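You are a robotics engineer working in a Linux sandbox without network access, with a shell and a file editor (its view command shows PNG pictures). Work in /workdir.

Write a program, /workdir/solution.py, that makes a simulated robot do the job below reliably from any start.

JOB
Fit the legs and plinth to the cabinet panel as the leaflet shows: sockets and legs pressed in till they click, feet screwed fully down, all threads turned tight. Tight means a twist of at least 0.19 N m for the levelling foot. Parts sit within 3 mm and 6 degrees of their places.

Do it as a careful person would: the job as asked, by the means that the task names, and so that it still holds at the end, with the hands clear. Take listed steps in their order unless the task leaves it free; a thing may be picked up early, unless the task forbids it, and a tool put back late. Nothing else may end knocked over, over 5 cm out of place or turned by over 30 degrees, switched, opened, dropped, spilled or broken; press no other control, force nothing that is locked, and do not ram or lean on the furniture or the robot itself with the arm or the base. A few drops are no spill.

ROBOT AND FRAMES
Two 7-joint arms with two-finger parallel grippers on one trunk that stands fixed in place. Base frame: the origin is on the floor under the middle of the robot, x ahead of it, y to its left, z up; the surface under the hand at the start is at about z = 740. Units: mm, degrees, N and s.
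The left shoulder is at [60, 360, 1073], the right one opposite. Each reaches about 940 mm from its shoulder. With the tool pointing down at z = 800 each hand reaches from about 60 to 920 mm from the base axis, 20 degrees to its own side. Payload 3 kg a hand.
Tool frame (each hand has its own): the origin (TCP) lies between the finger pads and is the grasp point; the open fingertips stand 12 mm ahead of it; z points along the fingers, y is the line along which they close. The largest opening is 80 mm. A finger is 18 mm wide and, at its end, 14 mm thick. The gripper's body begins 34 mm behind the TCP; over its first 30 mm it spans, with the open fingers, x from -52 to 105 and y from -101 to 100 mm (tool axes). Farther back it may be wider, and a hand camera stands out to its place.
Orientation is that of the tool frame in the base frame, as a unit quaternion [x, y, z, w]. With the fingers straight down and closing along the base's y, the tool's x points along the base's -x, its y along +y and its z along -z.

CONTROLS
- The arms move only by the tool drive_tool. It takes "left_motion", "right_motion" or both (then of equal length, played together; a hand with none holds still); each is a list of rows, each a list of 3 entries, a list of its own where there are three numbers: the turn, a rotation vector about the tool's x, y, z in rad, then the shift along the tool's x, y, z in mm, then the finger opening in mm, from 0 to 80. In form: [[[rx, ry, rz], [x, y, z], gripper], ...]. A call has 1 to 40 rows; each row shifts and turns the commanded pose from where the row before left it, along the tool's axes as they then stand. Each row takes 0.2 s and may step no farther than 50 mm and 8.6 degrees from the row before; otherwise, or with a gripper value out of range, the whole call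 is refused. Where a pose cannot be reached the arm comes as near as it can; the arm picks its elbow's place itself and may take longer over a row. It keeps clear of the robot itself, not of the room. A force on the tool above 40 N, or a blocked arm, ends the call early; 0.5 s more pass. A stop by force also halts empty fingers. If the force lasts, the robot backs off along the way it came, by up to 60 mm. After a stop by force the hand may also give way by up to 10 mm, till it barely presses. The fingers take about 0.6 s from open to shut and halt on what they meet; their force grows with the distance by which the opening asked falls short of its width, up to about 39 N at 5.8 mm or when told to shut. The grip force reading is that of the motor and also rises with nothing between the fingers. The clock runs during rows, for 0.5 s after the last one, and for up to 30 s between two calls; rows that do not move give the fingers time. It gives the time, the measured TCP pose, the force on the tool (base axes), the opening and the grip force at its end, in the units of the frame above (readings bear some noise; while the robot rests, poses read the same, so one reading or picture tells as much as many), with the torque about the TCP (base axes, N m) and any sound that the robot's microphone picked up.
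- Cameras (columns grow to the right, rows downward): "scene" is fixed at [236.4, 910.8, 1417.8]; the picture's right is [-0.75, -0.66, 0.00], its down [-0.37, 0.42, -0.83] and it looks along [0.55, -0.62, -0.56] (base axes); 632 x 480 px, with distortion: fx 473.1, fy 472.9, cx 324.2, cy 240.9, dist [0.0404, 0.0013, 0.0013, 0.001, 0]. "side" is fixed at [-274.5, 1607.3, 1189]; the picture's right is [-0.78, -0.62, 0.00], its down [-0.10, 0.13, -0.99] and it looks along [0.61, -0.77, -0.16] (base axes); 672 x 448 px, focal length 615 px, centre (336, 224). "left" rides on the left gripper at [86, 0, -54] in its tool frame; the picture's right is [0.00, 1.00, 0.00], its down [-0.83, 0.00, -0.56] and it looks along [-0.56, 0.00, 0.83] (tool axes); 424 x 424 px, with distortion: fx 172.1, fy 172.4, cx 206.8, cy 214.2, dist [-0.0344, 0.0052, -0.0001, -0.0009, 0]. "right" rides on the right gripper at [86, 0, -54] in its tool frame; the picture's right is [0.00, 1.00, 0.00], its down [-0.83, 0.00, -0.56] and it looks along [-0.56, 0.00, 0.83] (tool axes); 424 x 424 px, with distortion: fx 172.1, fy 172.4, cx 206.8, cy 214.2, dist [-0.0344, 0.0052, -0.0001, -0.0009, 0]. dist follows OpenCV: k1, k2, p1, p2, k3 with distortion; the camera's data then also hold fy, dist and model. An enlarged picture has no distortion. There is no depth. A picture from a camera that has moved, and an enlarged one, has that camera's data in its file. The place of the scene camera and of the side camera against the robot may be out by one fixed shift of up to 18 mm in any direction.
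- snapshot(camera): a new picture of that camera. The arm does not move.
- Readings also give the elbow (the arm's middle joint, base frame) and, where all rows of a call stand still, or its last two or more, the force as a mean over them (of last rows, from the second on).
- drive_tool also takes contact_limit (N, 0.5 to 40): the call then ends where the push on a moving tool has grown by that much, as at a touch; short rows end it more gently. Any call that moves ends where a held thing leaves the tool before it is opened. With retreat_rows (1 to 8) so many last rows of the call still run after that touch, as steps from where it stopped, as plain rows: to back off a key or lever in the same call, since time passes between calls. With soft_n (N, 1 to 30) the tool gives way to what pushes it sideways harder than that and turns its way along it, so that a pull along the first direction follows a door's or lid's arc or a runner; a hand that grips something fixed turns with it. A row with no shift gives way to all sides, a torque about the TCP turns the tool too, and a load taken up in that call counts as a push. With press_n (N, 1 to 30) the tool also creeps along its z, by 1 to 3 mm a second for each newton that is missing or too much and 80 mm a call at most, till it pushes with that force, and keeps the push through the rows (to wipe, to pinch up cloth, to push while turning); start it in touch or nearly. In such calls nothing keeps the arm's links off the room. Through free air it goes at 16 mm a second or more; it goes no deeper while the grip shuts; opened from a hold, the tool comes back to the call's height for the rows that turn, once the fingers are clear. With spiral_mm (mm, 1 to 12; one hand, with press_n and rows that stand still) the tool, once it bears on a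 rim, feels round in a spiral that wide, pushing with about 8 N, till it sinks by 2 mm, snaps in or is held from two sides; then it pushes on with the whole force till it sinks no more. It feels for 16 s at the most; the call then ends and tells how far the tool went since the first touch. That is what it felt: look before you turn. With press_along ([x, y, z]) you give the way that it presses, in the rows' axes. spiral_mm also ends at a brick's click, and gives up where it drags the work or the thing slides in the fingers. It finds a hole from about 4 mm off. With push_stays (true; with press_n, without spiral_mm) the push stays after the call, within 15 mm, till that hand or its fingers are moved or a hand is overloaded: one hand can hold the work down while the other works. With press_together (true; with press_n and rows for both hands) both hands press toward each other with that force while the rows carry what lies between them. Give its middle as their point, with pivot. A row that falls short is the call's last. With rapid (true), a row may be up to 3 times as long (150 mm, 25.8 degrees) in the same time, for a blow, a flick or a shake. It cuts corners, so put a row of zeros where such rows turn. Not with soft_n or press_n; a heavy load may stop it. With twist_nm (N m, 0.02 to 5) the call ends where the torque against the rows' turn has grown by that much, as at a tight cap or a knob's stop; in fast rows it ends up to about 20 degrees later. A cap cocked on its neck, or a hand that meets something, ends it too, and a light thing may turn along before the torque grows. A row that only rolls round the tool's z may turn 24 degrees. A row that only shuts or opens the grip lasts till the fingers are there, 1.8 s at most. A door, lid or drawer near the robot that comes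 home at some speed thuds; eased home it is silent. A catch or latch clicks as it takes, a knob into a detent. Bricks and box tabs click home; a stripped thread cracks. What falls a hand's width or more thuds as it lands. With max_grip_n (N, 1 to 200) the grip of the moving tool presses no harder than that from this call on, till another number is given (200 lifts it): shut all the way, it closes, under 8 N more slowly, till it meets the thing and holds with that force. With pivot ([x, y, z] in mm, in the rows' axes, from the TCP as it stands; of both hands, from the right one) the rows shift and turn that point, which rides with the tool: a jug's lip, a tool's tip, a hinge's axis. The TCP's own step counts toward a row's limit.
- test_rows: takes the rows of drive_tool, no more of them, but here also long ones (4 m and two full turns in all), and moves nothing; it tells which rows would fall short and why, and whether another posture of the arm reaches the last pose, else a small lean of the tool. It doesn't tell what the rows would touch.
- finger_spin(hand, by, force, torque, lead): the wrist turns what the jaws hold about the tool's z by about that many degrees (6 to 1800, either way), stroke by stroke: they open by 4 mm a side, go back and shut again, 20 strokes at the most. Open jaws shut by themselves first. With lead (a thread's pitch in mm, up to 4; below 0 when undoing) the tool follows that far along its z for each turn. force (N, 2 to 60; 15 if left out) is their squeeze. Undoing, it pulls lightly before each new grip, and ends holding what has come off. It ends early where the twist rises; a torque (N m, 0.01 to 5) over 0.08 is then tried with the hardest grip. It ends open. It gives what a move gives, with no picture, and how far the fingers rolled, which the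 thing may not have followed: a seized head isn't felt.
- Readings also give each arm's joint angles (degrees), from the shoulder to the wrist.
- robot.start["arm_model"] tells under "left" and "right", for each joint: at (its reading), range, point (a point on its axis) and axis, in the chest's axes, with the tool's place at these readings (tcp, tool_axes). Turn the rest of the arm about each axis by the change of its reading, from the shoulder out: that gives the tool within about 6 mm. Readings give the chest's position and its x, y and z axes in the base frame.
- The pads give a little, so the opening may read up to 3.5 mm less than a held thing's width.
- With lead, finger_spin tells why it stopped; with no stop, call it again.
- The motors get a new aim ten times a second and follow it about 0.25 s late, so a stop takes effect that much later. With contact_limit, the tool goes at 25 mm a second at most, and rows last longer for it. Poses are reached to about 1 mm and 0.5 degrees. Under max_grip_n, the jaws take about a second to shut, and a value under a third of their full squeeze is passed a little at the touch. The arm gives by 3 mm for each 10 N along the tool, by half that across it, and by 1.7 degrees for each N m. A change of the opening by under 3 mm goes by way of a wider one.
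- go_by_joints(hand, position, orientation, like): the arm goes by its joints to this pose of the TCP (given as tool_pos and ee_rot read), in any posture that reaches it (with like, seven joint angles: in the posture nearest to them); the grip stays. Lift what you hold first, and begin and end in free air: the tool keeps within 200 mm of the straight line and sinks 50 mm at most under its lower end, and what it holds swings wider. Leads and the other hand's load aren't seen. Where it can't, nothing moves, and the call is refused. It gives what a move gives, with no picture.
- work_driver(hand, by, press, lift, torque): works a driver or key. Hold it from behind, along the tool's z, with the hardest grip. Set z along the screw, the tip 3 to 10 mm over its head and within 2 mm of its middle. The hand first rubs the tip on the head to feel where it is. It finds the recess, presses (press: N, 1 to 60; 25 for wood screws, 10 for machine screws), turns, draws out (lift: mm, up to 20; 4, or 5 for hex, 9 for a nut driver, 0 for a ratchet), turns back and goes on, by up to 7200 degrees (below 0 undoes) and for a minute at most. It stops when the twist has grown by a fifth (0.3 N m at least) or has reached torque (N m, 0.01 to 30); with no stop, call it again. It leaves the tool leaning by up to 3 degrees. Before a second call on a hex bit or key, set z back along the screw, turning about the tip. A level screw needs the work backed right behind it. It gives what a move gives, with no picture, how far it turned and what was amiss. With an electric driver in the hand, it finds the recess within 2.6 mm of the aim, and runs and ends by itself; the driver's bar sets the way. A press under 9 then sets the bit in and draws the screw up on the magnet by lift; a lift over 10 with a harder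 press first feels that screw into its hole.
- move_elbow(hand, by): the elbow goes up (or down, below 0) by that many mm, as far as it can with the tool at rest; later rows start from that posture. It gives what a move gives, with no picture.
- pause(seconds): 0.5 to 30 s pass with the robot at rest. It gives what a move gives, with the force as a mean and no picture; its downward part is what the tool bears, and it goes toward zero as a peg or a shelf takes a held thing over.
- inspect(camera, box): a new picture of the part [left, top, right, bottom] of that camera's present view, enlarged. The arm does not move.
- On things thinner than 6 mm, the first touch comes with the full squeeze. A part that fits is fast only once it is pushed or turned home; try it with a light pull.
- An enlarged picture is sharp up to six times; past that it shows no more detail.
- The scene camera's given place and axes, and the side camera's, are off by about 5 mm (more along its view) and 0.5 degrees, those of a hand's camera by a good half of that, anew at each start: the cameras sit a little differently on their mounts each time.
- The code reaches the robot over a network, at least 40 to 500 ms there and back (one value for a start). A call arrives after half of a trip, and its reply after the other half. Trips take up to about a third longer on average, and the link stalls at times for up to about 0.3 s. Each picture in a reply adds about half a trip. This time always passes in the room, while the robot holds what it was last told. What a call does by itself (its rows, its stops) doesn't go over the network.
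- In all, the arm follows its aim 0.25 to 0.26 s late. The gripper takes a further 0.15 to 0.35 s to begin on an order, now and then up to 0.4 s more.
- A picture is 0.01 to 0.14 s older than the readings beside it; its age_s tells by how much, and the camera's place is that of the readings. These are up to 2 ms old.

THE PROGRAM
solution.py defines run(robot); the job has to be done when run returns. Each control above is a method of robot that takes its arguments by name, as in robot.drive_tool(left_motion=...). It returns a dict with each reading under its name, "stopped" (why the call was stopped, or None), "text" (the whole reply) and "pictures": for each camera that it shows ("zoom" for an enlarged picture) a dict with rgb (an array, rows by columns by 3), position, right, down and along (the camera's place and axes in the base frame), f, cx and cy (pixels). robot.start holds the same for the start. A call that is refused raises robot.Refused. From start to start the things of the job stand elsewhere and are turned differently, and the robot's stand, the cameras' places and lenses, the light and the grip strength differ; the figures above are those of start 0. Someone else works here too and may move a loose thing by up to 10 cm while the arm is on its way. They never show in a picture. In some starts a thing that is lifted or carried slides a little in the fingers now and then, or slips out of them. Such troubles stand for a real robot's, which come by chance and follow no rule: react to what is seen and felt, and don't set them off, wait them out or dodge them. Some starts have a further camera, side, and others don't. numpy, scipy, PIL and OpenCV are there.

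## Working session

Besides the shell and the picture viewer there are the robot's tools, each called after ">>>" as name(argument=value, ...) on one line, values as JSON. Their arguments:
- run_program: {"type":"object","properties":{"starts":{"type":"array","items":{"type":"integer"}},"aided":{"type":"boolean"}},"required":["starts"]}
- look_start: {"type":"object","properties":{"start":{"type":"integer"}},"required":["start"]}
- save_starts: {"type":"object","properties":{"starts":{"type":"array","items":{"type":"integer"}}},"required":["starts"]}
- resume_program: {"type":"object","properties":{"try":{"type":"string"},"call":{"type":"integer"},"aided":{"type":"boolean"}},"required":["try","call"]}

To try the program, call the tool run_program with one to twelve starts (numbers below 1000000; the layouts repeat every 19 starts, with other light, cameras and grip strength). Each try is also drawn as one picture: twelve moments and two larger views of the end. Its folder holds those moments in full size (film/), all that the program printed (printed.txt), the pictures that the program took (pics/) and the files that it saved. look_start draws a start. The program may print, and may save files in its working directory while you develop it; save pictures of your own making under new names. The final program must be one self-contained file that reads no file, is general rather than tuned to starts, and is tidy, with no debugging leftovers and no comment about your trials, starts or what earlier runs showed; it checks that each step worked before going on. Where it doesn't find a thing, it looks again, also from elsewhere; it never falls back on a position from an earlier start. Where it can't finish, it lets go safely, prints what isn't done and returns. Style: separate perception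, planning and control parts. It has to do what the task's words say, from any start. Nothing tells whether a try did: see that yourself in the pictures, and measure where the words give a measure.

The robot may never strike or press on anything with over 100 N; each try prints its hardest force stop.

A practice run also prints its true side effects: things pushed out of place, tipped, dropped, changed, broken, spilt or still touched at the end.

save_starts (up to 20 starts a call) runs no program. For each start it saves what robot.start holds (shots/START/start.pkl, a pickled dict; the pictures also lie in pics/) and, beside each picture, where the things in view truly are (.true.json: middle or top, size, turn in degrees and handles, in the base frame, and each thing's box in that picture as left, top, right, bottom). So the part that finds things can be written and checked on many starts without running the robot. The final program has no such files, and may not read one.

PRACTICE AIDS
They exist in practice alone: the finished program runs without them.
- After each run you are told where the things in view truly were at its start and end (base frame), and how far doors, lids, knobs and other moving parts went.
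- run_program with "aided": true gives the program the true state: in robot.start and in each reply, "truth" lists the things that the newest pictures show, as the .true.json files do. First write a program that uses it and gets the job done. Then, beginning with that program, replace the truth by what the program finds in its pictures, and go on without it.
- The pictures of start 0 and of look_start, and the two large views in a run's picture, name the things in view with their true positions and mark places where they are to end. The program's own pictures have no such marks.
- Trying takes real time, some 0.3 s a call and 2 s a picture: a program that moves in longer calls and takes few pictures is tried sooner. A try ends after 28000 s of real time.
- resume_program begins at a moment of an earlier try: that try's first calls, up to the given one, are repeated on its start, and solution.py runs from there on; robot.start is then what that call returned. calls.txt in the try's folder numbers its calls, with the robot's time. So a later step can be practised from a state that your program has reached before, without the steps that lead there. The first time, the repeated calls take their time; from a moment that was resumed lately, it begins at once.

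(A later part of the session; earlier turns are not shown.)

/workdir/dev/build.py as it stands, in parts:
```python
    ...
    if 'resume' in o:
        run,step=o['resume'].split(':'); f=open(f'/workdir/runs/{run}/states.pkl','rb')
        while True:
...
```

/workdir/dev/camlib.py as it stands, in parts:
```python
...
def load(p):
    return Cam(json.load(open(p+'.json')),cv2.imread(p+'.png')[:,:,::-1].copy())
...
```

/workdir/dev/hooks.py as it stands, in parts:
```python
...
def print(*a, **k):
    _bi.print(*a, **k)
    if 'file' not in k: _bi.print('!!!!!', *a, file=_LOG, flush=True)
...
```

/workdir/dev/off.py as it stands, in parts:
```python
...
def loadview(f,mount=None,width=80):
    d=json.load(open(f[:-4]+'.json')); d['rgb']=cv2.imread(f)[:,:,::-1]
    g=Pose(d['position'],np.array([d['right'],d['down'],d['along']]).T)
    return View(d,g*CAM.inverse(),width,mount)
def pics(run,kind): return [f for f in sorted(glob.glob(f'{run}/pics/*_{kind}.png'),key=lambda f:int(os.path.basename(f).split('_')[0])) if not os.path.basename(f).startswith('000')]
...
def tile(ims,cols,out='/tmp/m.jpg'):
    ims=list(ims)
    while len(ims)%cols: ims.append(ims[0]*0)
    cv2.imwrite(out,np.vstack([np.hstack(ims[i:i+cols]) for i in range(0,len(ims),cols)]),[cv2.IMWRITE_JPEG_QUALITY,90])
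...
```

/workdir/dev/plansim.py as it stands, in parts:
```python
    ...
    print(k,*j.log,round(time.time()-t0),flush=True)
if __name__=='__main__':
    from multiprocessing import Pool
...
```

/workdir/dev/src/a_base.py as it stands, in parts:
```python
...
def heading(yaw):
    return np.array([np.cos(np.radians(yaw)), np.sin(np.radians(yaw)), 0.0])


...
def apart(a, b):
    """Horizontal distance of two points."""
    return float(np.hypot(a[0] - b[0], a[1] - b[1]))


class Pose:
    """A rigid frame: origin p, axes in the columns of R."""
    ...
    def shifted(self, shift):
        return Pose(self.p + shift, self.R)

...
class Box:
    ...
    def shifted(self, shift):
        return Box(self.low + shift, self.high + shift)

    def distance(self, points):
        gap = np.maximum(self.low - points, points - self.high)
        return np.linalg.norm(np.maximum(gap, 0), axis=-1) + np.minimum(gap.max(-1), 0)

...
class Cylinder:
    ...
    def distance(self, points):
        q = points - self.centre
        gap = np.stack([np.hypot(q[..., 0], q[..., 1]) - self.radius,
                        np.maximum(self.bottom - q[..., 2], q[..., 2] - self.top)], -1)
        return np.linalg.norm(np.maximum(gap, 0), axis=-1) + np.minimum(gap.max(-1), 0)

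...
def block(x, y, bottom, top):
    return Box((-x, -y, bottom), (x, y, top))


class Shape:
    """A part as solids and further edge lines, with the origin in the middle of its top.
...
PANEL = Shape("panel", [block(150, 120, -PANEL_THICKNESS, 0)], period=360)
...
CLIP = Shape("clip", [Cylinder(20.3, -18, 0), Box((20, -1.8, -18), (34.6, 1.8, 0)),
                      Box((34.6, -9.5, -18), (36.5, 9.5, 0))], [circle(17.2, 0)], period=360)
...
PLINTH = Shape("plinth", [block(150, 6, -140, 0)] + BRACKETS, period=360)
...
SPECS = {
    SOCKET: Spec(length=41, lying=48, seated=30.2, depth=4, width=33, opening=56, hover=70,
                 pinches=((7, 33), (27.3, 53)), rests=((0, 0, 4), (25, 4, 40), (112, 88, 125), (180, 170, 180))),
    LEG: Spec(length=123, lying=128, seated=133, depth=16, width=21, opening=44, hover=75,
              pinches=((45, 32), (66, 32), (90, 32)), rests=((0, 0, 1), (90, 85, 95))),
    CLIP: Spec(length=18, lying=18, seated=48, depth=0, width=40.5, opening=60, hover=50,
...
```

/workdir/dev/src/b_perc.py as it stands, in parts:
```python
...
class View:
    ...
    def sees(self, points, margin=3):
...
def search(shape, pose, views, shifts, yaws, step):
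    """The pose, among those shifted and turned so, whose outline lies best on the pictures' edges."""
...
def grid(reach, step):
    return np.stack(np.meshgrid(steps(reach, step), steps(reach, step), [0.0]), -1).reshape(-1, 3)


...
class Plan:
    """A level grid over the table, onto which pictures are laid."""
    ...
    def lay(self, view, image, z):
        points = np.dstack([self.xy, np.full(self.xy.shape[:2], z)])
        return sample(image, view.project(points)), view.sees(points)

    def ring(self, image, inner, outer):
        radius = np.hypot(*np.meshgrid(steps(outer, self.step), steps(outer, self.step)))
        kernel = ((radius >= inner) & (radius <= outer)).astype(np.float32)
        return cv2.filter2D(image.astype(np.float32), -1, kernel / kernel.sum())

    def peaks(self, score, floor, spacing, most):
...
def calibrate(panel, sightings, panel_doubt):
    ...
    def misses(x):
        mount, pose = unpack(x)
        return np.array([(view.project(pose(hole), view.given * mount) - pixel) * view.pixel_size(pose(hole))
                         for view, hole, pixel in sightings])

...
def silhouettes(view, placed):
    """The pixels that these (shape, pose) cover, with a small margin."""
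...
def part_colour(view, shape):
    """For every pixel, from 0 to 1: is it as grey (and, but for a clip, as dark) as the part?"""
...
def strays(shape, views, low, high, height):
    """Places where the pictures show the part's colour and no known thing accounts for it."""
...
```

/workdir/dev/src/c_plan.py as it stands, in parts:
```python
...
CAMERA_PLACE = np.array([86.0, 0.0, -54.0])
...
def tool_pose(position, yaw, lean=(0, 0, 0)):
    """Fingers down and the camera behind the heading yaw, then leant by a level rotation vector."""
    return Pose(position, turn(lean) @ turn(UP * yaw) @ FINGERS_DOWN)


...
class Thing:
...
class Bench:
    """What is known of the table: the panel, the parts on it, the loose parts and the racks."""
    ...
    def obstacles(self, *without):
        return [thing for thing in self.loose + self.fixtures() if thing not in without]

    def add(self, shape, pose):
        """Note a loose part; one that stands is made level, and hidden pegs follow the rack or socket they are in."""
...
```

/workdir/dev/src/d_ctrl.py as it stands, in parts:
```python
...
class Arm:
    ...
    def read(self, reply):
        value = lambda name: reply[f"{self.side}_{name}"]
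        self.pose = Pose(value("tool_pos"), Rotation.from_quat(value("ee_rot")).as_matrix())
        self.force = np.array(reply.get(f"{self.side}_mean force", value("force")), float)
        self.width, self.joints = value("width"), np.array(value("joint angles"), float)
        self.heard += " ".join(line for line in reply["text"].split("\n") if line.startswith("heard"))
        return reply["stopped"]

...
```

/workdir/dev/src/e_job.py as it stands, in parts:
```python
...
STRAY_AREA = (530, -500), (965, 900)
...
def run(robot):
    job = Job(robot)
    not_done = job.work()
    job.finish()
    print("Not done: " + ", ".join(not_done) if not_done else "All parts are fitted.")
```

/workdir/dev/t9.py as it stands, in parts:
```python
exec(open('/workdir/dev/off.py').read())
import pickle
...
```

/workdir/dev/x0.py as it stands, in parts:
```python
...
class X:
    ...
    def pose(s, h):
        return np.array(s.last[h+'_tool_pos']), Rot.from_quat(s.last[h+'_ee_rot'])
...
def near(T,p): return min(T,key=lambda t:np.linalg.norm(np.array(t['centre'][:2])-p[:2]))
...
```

View /tmp/m.jpg

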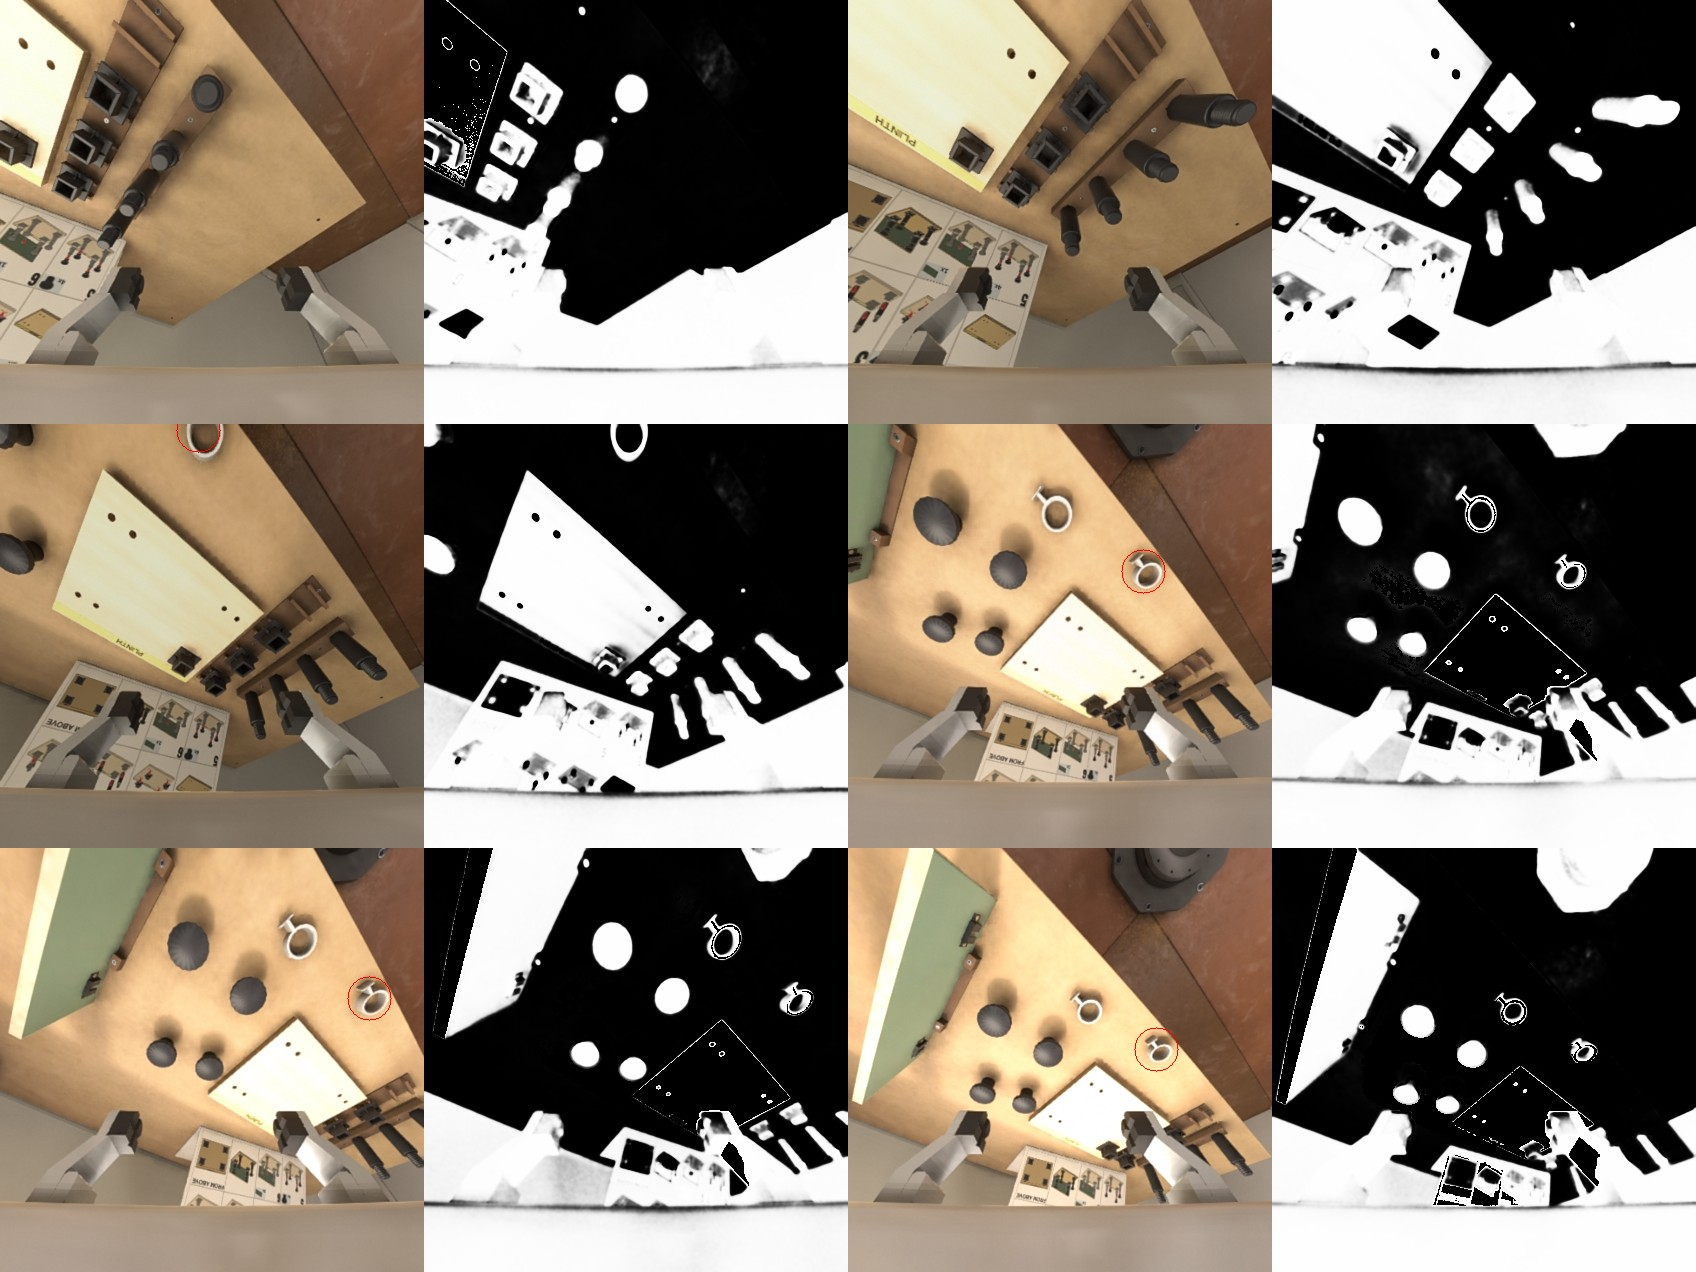

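```bash
cd /workdir && ls runs/027_start107/pics | grep -E "^0(86|87|89)"; grep -c STRAYS runs/*/log.txt | grep -v ":0" | tr '\n' ' '; echo; grep -h TUMBLED runs/02*/log.txt | python3 -c "
import sys,re,numpy as np
T=[];F=[]
for l in sys.stdin:
    m=re.search(r'TUMBLED (\w+).* tilt (\S+) q (\S+) est-true \[(.*?)\]',l)
    if not m: continue
    e=np.linalg.norm([float(x) for x in m.group(4).split()])
    (T if e<12 else F).append((m.group(1),float(m.group(3)),round(float(m.group(2))),round(e)))
for s in 'socket leg clip foot'.split():
    print(s,'true',sorted((q,t) for n,q,t,e in T if n==s)); print('   false top',sorted(((q,e) for n,q,t,e in F if n==s),reverse=True)[:10])
"; du -sh runs; df -h . | tail -1
```

```text
086_left.json
086_left.png
087_scene.json
087_scene.png
089_left.json
089_left.png
runs/023_start107/log.txt:2 runs/023_start111/log.txt:1 runs/023_start113/log.txt:1 runs/023_start114/log.txt:1 runs/023_start116/log.txt:1 runs/023_start9/log.txt:2 runs/026_start0/log.txt:1 runs/026_start107/log.txt:1 runs/026_start111/log.txt:1 runs/026_start113/log.txt:1 runs/026_start118/log.txt:5 runs/026_start119/log.txt:5 runs/026_start121/log.txt:2 runs/026_start122/log.txt:1 runs/026_start123/log.txt:1 runs/026_start9/log.txt:3 runs/027_start107/log.txt:3 runs/027_start118/log.txt:1 runs/027_start121/log.txt:5 runs/027_start123/log.txt:1 
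socket true [(0.53, 16), (0.55, 1), (0.55, 26), (0.58, 26), (0.59, 1), (0.6, 1)]
   false top []
leg true [(0.06, 88), (0.13, 92), (0.17, 92), (0.17, 93), (0.18, 92), (0.18, 93), (0.2, 92), (0.24, 91), (0.24, 91), (0.3, 0), (0.46, 82), (0.46, 90), (0.47, 0), (0.47, 90), (0.47, 90), (0.48, 94), (0.49, 90), (0.49, 90), (0.5, 90), (0.51, 90), (0.51, 90), (0.52, 90), (0.52, 90), (0.53, 90), (0.53, 90), (0.54, 90), (0.59, 0)]
   false top [(0.04, 689), (0.03, 1080), (0.03, 737), (0.03, 657), (-0.03, 464), (-0.06, 483), (-0.07, 477), (-0.11, 898), (-0.11, 462), (-0.11, 453)]
clip true []
   false top [(0.29, 507), (0.15, 955), (0.15, 951), (0.15, 509), (0.15, 283), (0.12, 954), (0.1, 506), (0.09, 507), (0.09, 215), (0.04, 966)]
foot true [(0.39, 1), (0.46, 72), (0.57, 0), (0.59, 0), (0.59, 1), (0.62, 1), (0.64, 0), (0.64, 1), (0.65, 1), (0.7, 0)]
   false top []
1.7G	runs
/dev/vda        252G  3.1G   79G   4% /
```

```bash
cd /workdir && cat > dev/stray_set.py <<'E'
exec(open('/workdir/dev/off.py').read())
import pickle,re
SH={s.name:s for s in SPECS}; NM={'tube':'leg'}
def states(run):
    f=open(f'{run}/states.pkl','rb'); L={}
    while True:
        try: n,s=pickle.load(f); L[n]=s
        except EOFError: return L
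def events(run):
    S=states(run); step=None; out=[]; tr=None; poses=[]
    P=[(f,json.load(open(f[:-4]+'.json'))) for f in sorted(pics(run,'left')+pics(run,'right'))]
    used=0; last=None; lost=None
    for l in open(f'{run}/log.txt'):
        if l.startswith('====='): step=l[6:l.index(' call')]
        m=re.match(r'\s*\d+ ([lr]) n\d+ \[(.*?)\] y(\S+) l\S+ e\[(.*?)\]',l)
        if m:
            p=np.array(m.group(2).split(),float); poses.append((m.group(1),p,float(m.group(3)))); last=p+np.array(m.group(4).split(),float)
        if l.startswith('!!!!!') and 'in sight' not in l: lost=last
        if 'TRUTH' in l:
            tr=[(NM.get(a,a),np.array(b.split(','),float),float(c),float(d)) for a,b,c,d in re.findall(r'(\w+)\[(.*?)\]y(\S+?)t(\S+)',l)]; poses=[]
        if 'STRAYS' in l and step in S and S[step]['panel']:
            shape=SH[l.split()[1]]; st=S[step]; b=Bench(); b.panel=Pose(*st['panel'])
            pan=[t for t in tr if t[0]=='panel'][0]
            if apart(pan[1],b.panel.p)>15: continue
            b.fitted={(SH[s],k):Pose(*p) for s,k,p in st['fitted']}
            b.racks=[Thing(Shape('rack',[block(-t[2][0],-t[2][1],t[2][2],0)]),Pose(*t[1])) for t in st['racks']]
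            b.loose=[Thing(SH[t[0]],Pose(*t[1])) for t in st['loose']]
            b.loose=[t for t in b.loose if any(n==t.shape.name and np.linalg.norm(c-t.middle)<14 for n,c,_,_ in tr)]
            miss=[(c,t) for n,c,_,t in tr if n==shape.name and not any(k.shape is shape and np.linalg.norm(c-k.middle)<14 for k in b.obstacles())]
            if not miss:
                k=min((k for k in b.loose if k.shape is shape),key=lambda k:apart(k.middle,lost)); b.loose.remove(k); miss=[(k.middle,0)]
            views=[]
            look=[q for q in poses if q[1][2] in (990,1020)][-6:]
            for side,p,yaw in look:
                cam=tool_pose(p,yaw)(CAMERA_PLACE)
                for i in range(used,len(P)):
                    if np.linalg.norm(np.array(P[i][1]['position'])-cam)<9 and (i>8):
                        sd='left' if side=='l' else 'right'
                        v=loadview(P[i][0],Pose(*st['arms'][sd][1])); v.name=P[i][0]; views.append(v); used=i+1; break
            for v in views: v.screens+=[(t.shape,t.pose) for t in b.obstacles() if t.shape in SPECS]
            if len(views)==6: out.append(dict(run=run[-12:],shape=shape,views=views,bench=b,miss=miss,lost=lost))
    return out
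def all_events():
    return [e for r in sorted(glob.glob('/workdir/runs/02[367]_*')) if os.path.exists(r+'/states.pkl') for e in events(r)]
if __name__=='__main__':
    for e in all_events():
        c=strays(e['shape'],e['views'],*STRAY_AREA,e['bench'].table)
        print(e['run'],e['shape'].name,[(m[0].round(),m[1]) for m in e['miss']],'lost d',round(apart(e['lost'],e['miss'][0][0])),[round(min(apart(p,m[0]) for m in e['miss'])) for p in c])
E
python dev/stray_set.py
```

```text
023_start107 socket [(array([695., 430., 767.]), 0)] lost d 2 [11, 477, 469, 471]
023_start107 leg [(array([737., 184., 774.]), 90.0)] lost d 40 [696, 13, 684, 665]
023_start111 socket [(array([803., 266., 777.]), 1.0)] lost d 2 [8, 632, 57, 411]
023_start113 foot [(array([ 876., -157.,  762.]), 0.0)] lost d 108 [6, 1052, 1062, 365]
023_start114 foot [(array([ 679., -112.,  762.]), 0.0)] lost d 70 [2, 1010, 1010, 1011]
023_start116 leg [(array([665., 351., 762.]), 82.0)] lost d 66 [18, 43, 561, 551]
s/023_start9 leg [(array([660., 375., 758.]), 94.0)] lost d 32 [28, 32, 440, 527]
s/023_start9 leg [(array([681., 666., 756.]), 90.0)] lost d 761 [13, 49, 1177, 258]
s/026_start0 leg [(array([732., 405., 760.]), 90.0)] lost d 8 [19, 41, 496, 493]
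026_start107 leg [(array([716., 445., 774.]), 90.0)] lost d 92 [15, 45, 458, 453]
026_start111 foot [(array([792., -31., 762.]), 0.0)] lost d 47 [4, 929, 262, 931]
026_start113 foot [(array([663.,  43., 762.]), 0.0)] lost d 91 [6, 864, 857, 157]
026_start118 socket [(array([786., 371., 760.]), 25.0)] lost d 46 [6, 527, 533, 546]
026_start118 leg [(array([692., 303., 774.]), 90.0)] lost d 78 [22, 38, 178, 811]
026_start118 leg [(array([699., 672., 756.]), 90.0)] lost d 68 [13, 314, 235, 47]
026_start118 leg [(array([ 393., -357.,   16.]), 90.0)] lost d 293 [1353, 1311, 471, 1328]
026_start119 leg [(array([760., 363., 756.]), 90.0)] lost d 105 [17, 43, 462, 535]
026_start119 leg [(array([759., 331., 756.]), 90.0), (array([746., 350., 782.]), 64.0)] lost d 30 [1, 39, 832, 831]
026_start119 leg [(array([759., 331., 756.]), 90.0), (array([746., 350., 782.]), 64.0)] lost d 30 [2, 37, 836, 845]
026_start119 leg [(array([759., 331., 756.]), 90.0), (array([746., 350., 782.]), 64.0)] lost d 30 [9, 53, 51, 548]
026_start119 leg [(array([759., 331., 756.]), 90.0), (array([746., 350., 782.]), 64.0)] lost d 30 [1, 39, 823, 828]
026_start121 foot [(array([762., -42., 762.]), 0.0)] lost d 97 [4, 940, 945, 953]
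026_start121 foot [(array([640.,  -6., 762.]), 72.0)] lost d 27 [1, 514, 554, 315]
026_start122 leg [(array([627., 808., 802.]), 0.0)] lost d 3 [72, 13, 161, 117]
026_start123 socket [(array([778., 430., 767.]), 0)] lost d 0 [164, 86, 5, 469]
s/026_start9 socket [(array([861., 372., 760.]), 25.0)] lost d 64 [5, 367, 501, 535]
s/026_start9 foot [(array([ 748., -128.,  762.]), 0.0)] lost d 67 [6, 194, 55, 166]
s/026_start9 foot [(array([651., -47., 762.]), 0.0)] lost d 4 [7, 232, 949, 236]
027_start107 clip [(array([571., 149., 749.]), 0.0)] lost d 60 [509, 554, 473, 297]
027_start107 leg [(array([613., 530., 806.]), 0)] lost d 1 [1065, 1044, 8, 1034]
027_start107 leg [(array([689., 530., 806.]), 0)] lost d 23 [1043, 1048, 444, 5]
027_start118 foot [(array([641., -69., 762.]), 0.0)] lost d 53 [5, 974, 969, 967]
027_start121 clip [(array([639.,  12., 749.]), 0.0)] lost d 9 [274, 296, 934, 917]
027_start121 clip [(array([639.,  12., 749.]), 0.0)] lost d 9 [567, 166, 259, 218]
027_start121 clip [(array([639.,  12., 749.]), 0.0)] lost d 9 [574, 543, 943, 209]
027_start121 clip [(array([639.,  12., 749.]), 0.0)] lost d 9 [915, 932, 887, 895]
027_start121 clip [(array([639.,  12., 749.]), 0.0)] lost d 9 [568, 177, 232, 283]
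027_start123 socket [(array([861., 387., 765.]), 15.0)] lost d 10 [2, 516, 529, 541]
```

```bash
cd /workdir && cat dev/ed.py dev/build.py; cat > /tmp/v2.py <<'E'
exec(open('/workdir/dev/off.py').read())
ims=[]
for r in sorted(glob.glob('runs/026_*'))[:12]:
    L=[loadview(f) for f in pics(r,'left')[:8]]+[loadview(f) for f in pics(r,'right')[:8]]
    plan=Plan((400,-700),(1250,1050),5.0)
    tot=0;cnt=0
    for v in L:
        im,seen=plan.lay(v,v.rgb,740.); tot=tot+im*seen[...,None]; cnt=cnt+seen
    im=(tot/np.maximum(cnt,1)[...,None]).astype(np.uint8)[:,:,::-1].copy()
    for y in (-500,800,900): cv2.line(im,(int((y+700)/5),0),(int((y+700)/5),170),(0,0,255),1)
    for x in (530,965): cv2.line(im,(0,int((x-400)/5)),(350,int((x-400)/5)),(0,0,255),1)
    ims.append(im)
tile(ims,4)
E
python /tmp/v2.py
```

```text
def sub(p,a,b):
    s=open(p).read(); assert s.count(a)==1,(p,a,s.count(a)); open(p,'w').write(s.replace(a,b))
def between(p,a,b,new):
    s=open(p).read(); i=s.index(a); j=s.index(b,i) if b else len(s); open(p,'w').write(s[:i]+new+s[j:])
A,B,C,D,E=[f'/workdir/dev/src/{n}.py' for n in 'a_base b_perc c_plan d_ctrl e_job'.split()]
H='/workdir/dev/hooks.py'
"""build.py [final] | [stop=NAME] [resume=RUN:STEP] [extra=FILE]"""
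import sys,glob,pickle,base64
src=''.join(open(f).read() for f in sorted(glob.glob('/workdir/dev/src/[a-y]_*.py')))
o=dict(a.split('=',1) for a in sys.argv[1:] if '=' in a)
if 'final' not in sys.argv:
    res='None'
    if 'resume' in o:
        run,step=o['resume'].split(':'); f=open(f'/workdir/runs/{run}/states.pkl','rb')
        while True:
            name,st=pickle.load(f)
            if name==step: break
        st['step']=step; print('resume at call',st['n'])
        res='__import__("pickle").loads(__import__("base64").b64decode(%r))'%base64.b64encode(pickle.dumps(st))
    if 'extra' in o: src+='\n'+open(o['extra']).read()
    src+=f'\n_STOP={o.get("stop")!r}\n_RESUME={res}\n'+open('/workdir/dev/hooks.py').read()
open('/workdir/solution.py','w').write(src); compile(src,'s','exec')
```

View /tmp/m.jpg

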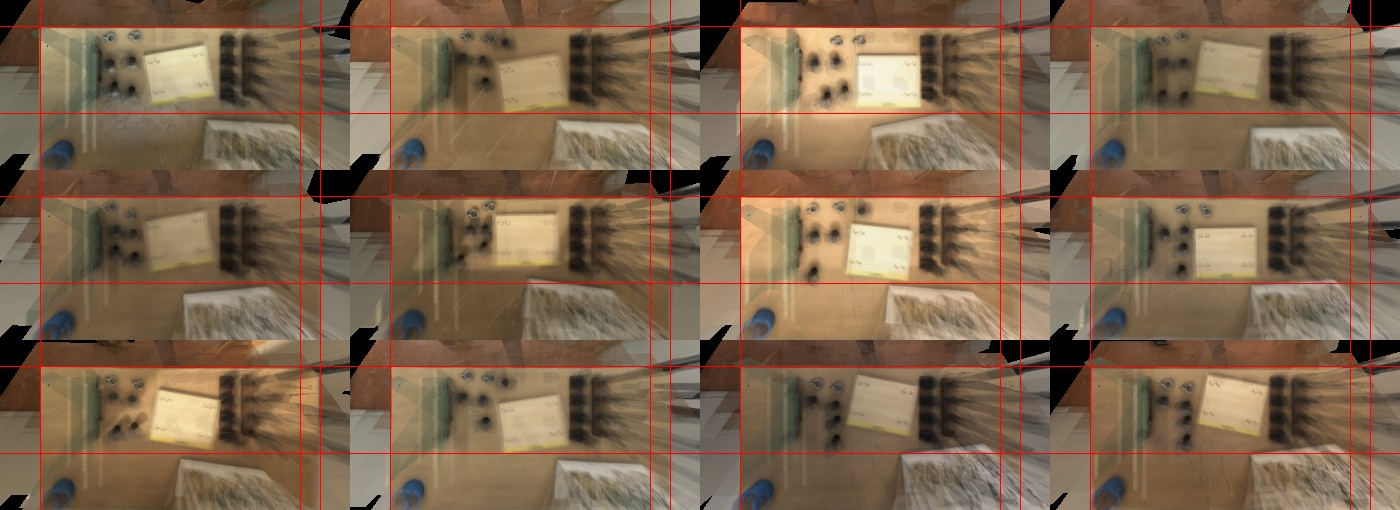

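```bash
cd /workdir && cat > /tmp/t1.py <<'E'
__name__='x'
exec(open('/workdir/dev/stray_set.py').read())
CLIP_RING = Shape("ring", CLIP.solids[:1], CLIP.lines)
def strays2(shape, views, low, high, bench, near):
    plan = Plan(np.subtract(low, 60), np.add(high, 60), 3.0)
    extra=[(PANEL,bench.panel)] if shape is CLIP else []
    colours = [(part_colour(view, shape), silhouettes(view, view.screens+extra)) for view in views]
    scores = []
    for z in (bench.table + 14, bench.table + 32):
        total, count = 0.0, 0.0
        for view, (colour, known) in zip(views, colours):
            free, seen = plan.lay(view, (~known).astype(np.float32), z)
            total = total + plan.lay(view, colour.astype(np.float32), z)[0] * free * seen
            count = count + free * seen
        patch, surround = (plan.ring(total, *ring) / (plan.ring(count, *ring) + 0.7) for ring in ((0, 20), (50, 65)))
        scores.append(patch - 2*surround)
    inside = ((plan.xy >= low) & (plan.xy <= high)).all(2)
    sc=np.max(scores,0)*inside
    w = 0.5+0.5*np.exp(-(np.linalg.norm(plan.xy-near[:2],axis=2)/200)**2)
    P=plan.peaks(sc*w, 0.02, 60, 5)
    return [(np.array([*xy, bench.table + 20]),float((sc*w).ravel()[np.argmin(np.linalg.norm(plan.xy-xy,axis=2))])) for xy in P]
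EV=all_events()
for e in EV:
    c=strays2(e['shape'],e['views'],*STRAY_AREA,e['bench'],e['lost'])
    print(e['run'],e['shape'].name,e['miss'][0][1],[(round(min(apart(p,m[0]) for m in e['miss'])),round(s,2)) for p,s in c])
E
python /tmp/t1.py
```

```text
023_start107 socket 0 [(8, 0.84), (249, 0.09), (494, 0.08), (435, 0.08), (401, 0.08)]
023_start107 leg 90.0 [(13, 0.56), (51, 0.24), (218, 0.2), (671, 0.14), (694, 0.11)]
023_start111 socket 1.0 [(8, 0.82), (623, 0.12), (403, 0.08), (564, 0.05), (171, 0.05)]
023_start113 foot 0.0 [(7, 0.71), (1049, 0.15), (53, 0.15), (358, 0.11), (980, 0.07)]
023_start114 foot 0.0 [(5, 0.77), (157, 0.15), (885, 0.12), (1004, 0.11), (944, 0.07)]
023_start116 leg 82.0 [(14, 0.6), (46, 0.44), (558, 0.12), (417, 0.09), (308, 0.08)]
s/023_start9 leg 94.0 [(19, 0.54), (41, 0.43), (437, 0.14), (438, 0.11), (527, 0.09)]
s/023_start9 leg 90.0 [(21, 0.28), (41, 0.21), (680, 0.12), (752, 0.1), (247, 0.09)]
s/026_start0 leg 90.0 [(19, 0.58), (41, 0.41), (131, 0.16), (445, 0.1), (135, 0.09)]
026_start107 leg 90.0 [(15, 0.61), (45, 0.32), (369, 0.11), (243, 0.08), (514, 0.07)]
026_start111 foot 0.0 [(11, 0.79), (920, 0.11), (256, 0.1), (833, 0.04), (181, 0.04)]
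026_start113 foot 0.0 [(5, 0.76), (858, 0.13), (150, 0.12), (765, 0.06), (272, 0.05)]
026_start118 socket 25.0 [(5, 0.8), (257, 0.14), (468, 0.12), (524, 0.1), (487, 0.09)]
026_start118 leg 90.0 [(13, 0.55), (47, 0.4), (167, 0.3), (811, 0.11), (827, 0.08)]
026_start118 leg 90.0 [(14, 0.53), (46, 0.39), (232, 0.1), (74, 0.1), (875, 0.07)]
026_start118 leg 90.0 [(437, 0.13), (1304, 0.09), (794, 0.07), (280, 0.07), (324, 0.05)]
026_start119 leg 90.0 [(13, 0.54), (47, 0.25), (460, 0.08), (536, 0.07), (540, 0.06)]
026_start119 leg 90.0 [(1, 0.53), (237, 0.21), (42, 0.18), (820, 0.13), (60, 0.11)]
026_start119 leg 90.0 [(8, 0.46), (48, 0.13), (538, 0.09), (53, 0.07), (183, 0.03)]
026_start119 leg 90.0 [(1, 0.48), (42, 0.19), (59, 0.17), (548, 0.08), (432, 0.07)]
026_start119 leg 90.0 [(1, 0.53), (238, 0.21), (42, 0.18), (817, 0.14), (60, 0.11)]
026_start121 foot 0.0 [(4, 0.72), (223, 0.14), (846, 0.1), (940, 0.07), (904, 0.06)]
026_start121 foot 72.0 [(4, 0.82), (506, 0.13), (303, 0.12), (539, 0.07), (201, 0.05)]
026_start122 leg 0.0 [(21, 0.41), (81, 0.26), (145, 0.16), (39, 0.15), (108, 0.09)]
026_start123 socket 0 [(13, 0.73), (176, 0.59), (75, 0.53), (469, 0.1), (415, 0.09)]
s/026_start9 socket 25.0 [(4, 0.7), (361, 0.16), (137, 0.13), (264, 0.11), (530, 0.1)]
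s/026_start9 foot 0.0 [(8, 0.72), (192, 0.18), (101, 0.11), (458, 0.11), (171, 0.1)]
s/026_start9 foot 0.0 [(7, 0.85), (232, 0.16), (943, 0.1), (156, 0.08), (583, 0.08)]
027_start107 clip 0.0 [(9, 0.38), (193, 0.12), (457, 0.09), (645, 0.09), (558, 0.09)]
027_start107 leg 0 [(8, 0.59), (289, 0.19), (1028, 0.14), (1054, 0.07), (178, 0.02)]
027_start107 leg 0 [(8, 0.49), (77, 0.24), (366, 0.08), (82, 0.04), (150, 0.03)]
027_start118 foot 0.0 [(1, 0.78), (108, 0.14), (842, 0.12), (413, 0.11), (209, 0.1)]
027_start121 clip 0.0 [(9, 0.41), (115, 0.15), (922, 0.1), (803, 0.1), (623, 0.08)]
027_start121 clip 0.0 [(7, 0.58), (519, 0.13), (288, 0.12), (397, 0.08), (554, 0.05)]
027_start121 clip 0.0 [(7, 0.46), (887, 0.07), (393, 0.05), (226, 0.03), (278, 0.02)]
027_start121 clip 0.0 [(9, 0.41), (115, 0.15), (765, 0.1), (920, 0.1), (626, 0.08)]
027_start121 clip 0.0 [(9, 0.58), (517, 0.13), (288, 0.12), (398, 0.09), (566, 0.05)]
027_start123 socket 15.0 [(7, 0.8), (145, 0.12), (519, 0.1), (540, 0.09), (505, 0.09)]
```

```bash
cd /workdir && cat > /tmp/t2.py <<'E'
__name__='x'
exec(open('/workdir/dev/stray_set.py').read())
def shows(thing, views):
    scores=[]
    for view in views:
        screens=view.screens; view.screens=[s for s in screens if s[1] is not thing.pose]
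        if view.sees(thing.pose(thing.shape.points)).mean()>0.7:
            scores.append(search(thing.shape, thing.pose, [view], grid(3,1), (0,), 1.0)[1])
        view.screens=screens
    return scores
EV=all_events(); rng=np.random.default_rng(0)
R={}
for e in EV:
    for t in e['bench'].loose:
        if t.shape is PLINTH: continue
        s=shows(t,e['views']); R.setdefault((t.shape.name,'there'),[]).append((max(s,default=9),np.median(s) if s else 9,len(s)))
        for _ in range(2):
            g=Thing(t.shape,t.pose.shifted(heading(rng.uniform(0,360))*rng.uniform(15,100)))
            if min(o.distance(g.middle) for o in e['bench'].obstacles(t))>25:
                s=shows(g,e['views']); R.setdefault((t.shape.name,'gone'),[]).append((max(s,default=-9),np.median(s) if s else -9,len(s)))
for k,v in sorted(R.items()):
    v=np.array(v); print(k,len(v),'max',np.percentile(v[:,0],[0,2,10,50,90,98,100]),'med',np.percentile(v[:,1],[0,2,10,50,90,98,100]),'n',np.percentile(v[:,2],[0,10,50]))
E
python /tmp/t2.py
```

```text
('clip', 'gone') 86 max [-0.05 -0.02  0.    0.05  0.09  0.17  0.2 ] med [-0.05 -0.03 -0.02  0.02  0.06  0.12  0.17] n [1. 1. 3.]
('clip', 'there') 50 max [0.46 0.46 0.53 0.6  0.66 0.67 0.68] med [0.46 0.46 0.48 0.53 0.58 0.61 0.64] n [1. 1. 3.]
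('foot', 'gone') 192 max [-9.   -9.   -9.    0.05  0.13  0.2   0.34] med [-9.   -9.   -9.    0.02  0.08  0.13  0.31] n [0. 0. 3.]
('foot', 'there') 127 max [0.64 0.64 0.66 0.71 0.74 0.76 9.  ] med [0.61 0.62 0.64 0.69 0.72 0.76 9.  ] n [0. 3. 3.]
('leg', 'gone') 103 max [-9.   -0.05 -0.01  0.06  0.15  0.2   0.29] med [-9.   -0.07 -0.02  0.04  0.11  0.18  0.29] n [0. 1. 2.]
('leg', 'there') 63 max [0.48 0.5  0.53 0.59 0.62 0.63 0.64] med [0.46 0.48 0.5  0.56 0.59 0.6  0.61] n [1. 1. 3.]
('socket', 'gone') 5 max [0.06 0.06 0.07 0.1  0.12 0.12 0.12] med [-0.01 -0.01 -0.    0.02  0.05  0.06  0.06] n [4. 4. 4.]
('socket', 'there') 8 max [0.44 0.45 0.46 0.54 0.57 0.58 0.59] med [0.39 0.4  0.42 0.46 0.49 0.49 0.49] n [3.  3.  3.5]
```

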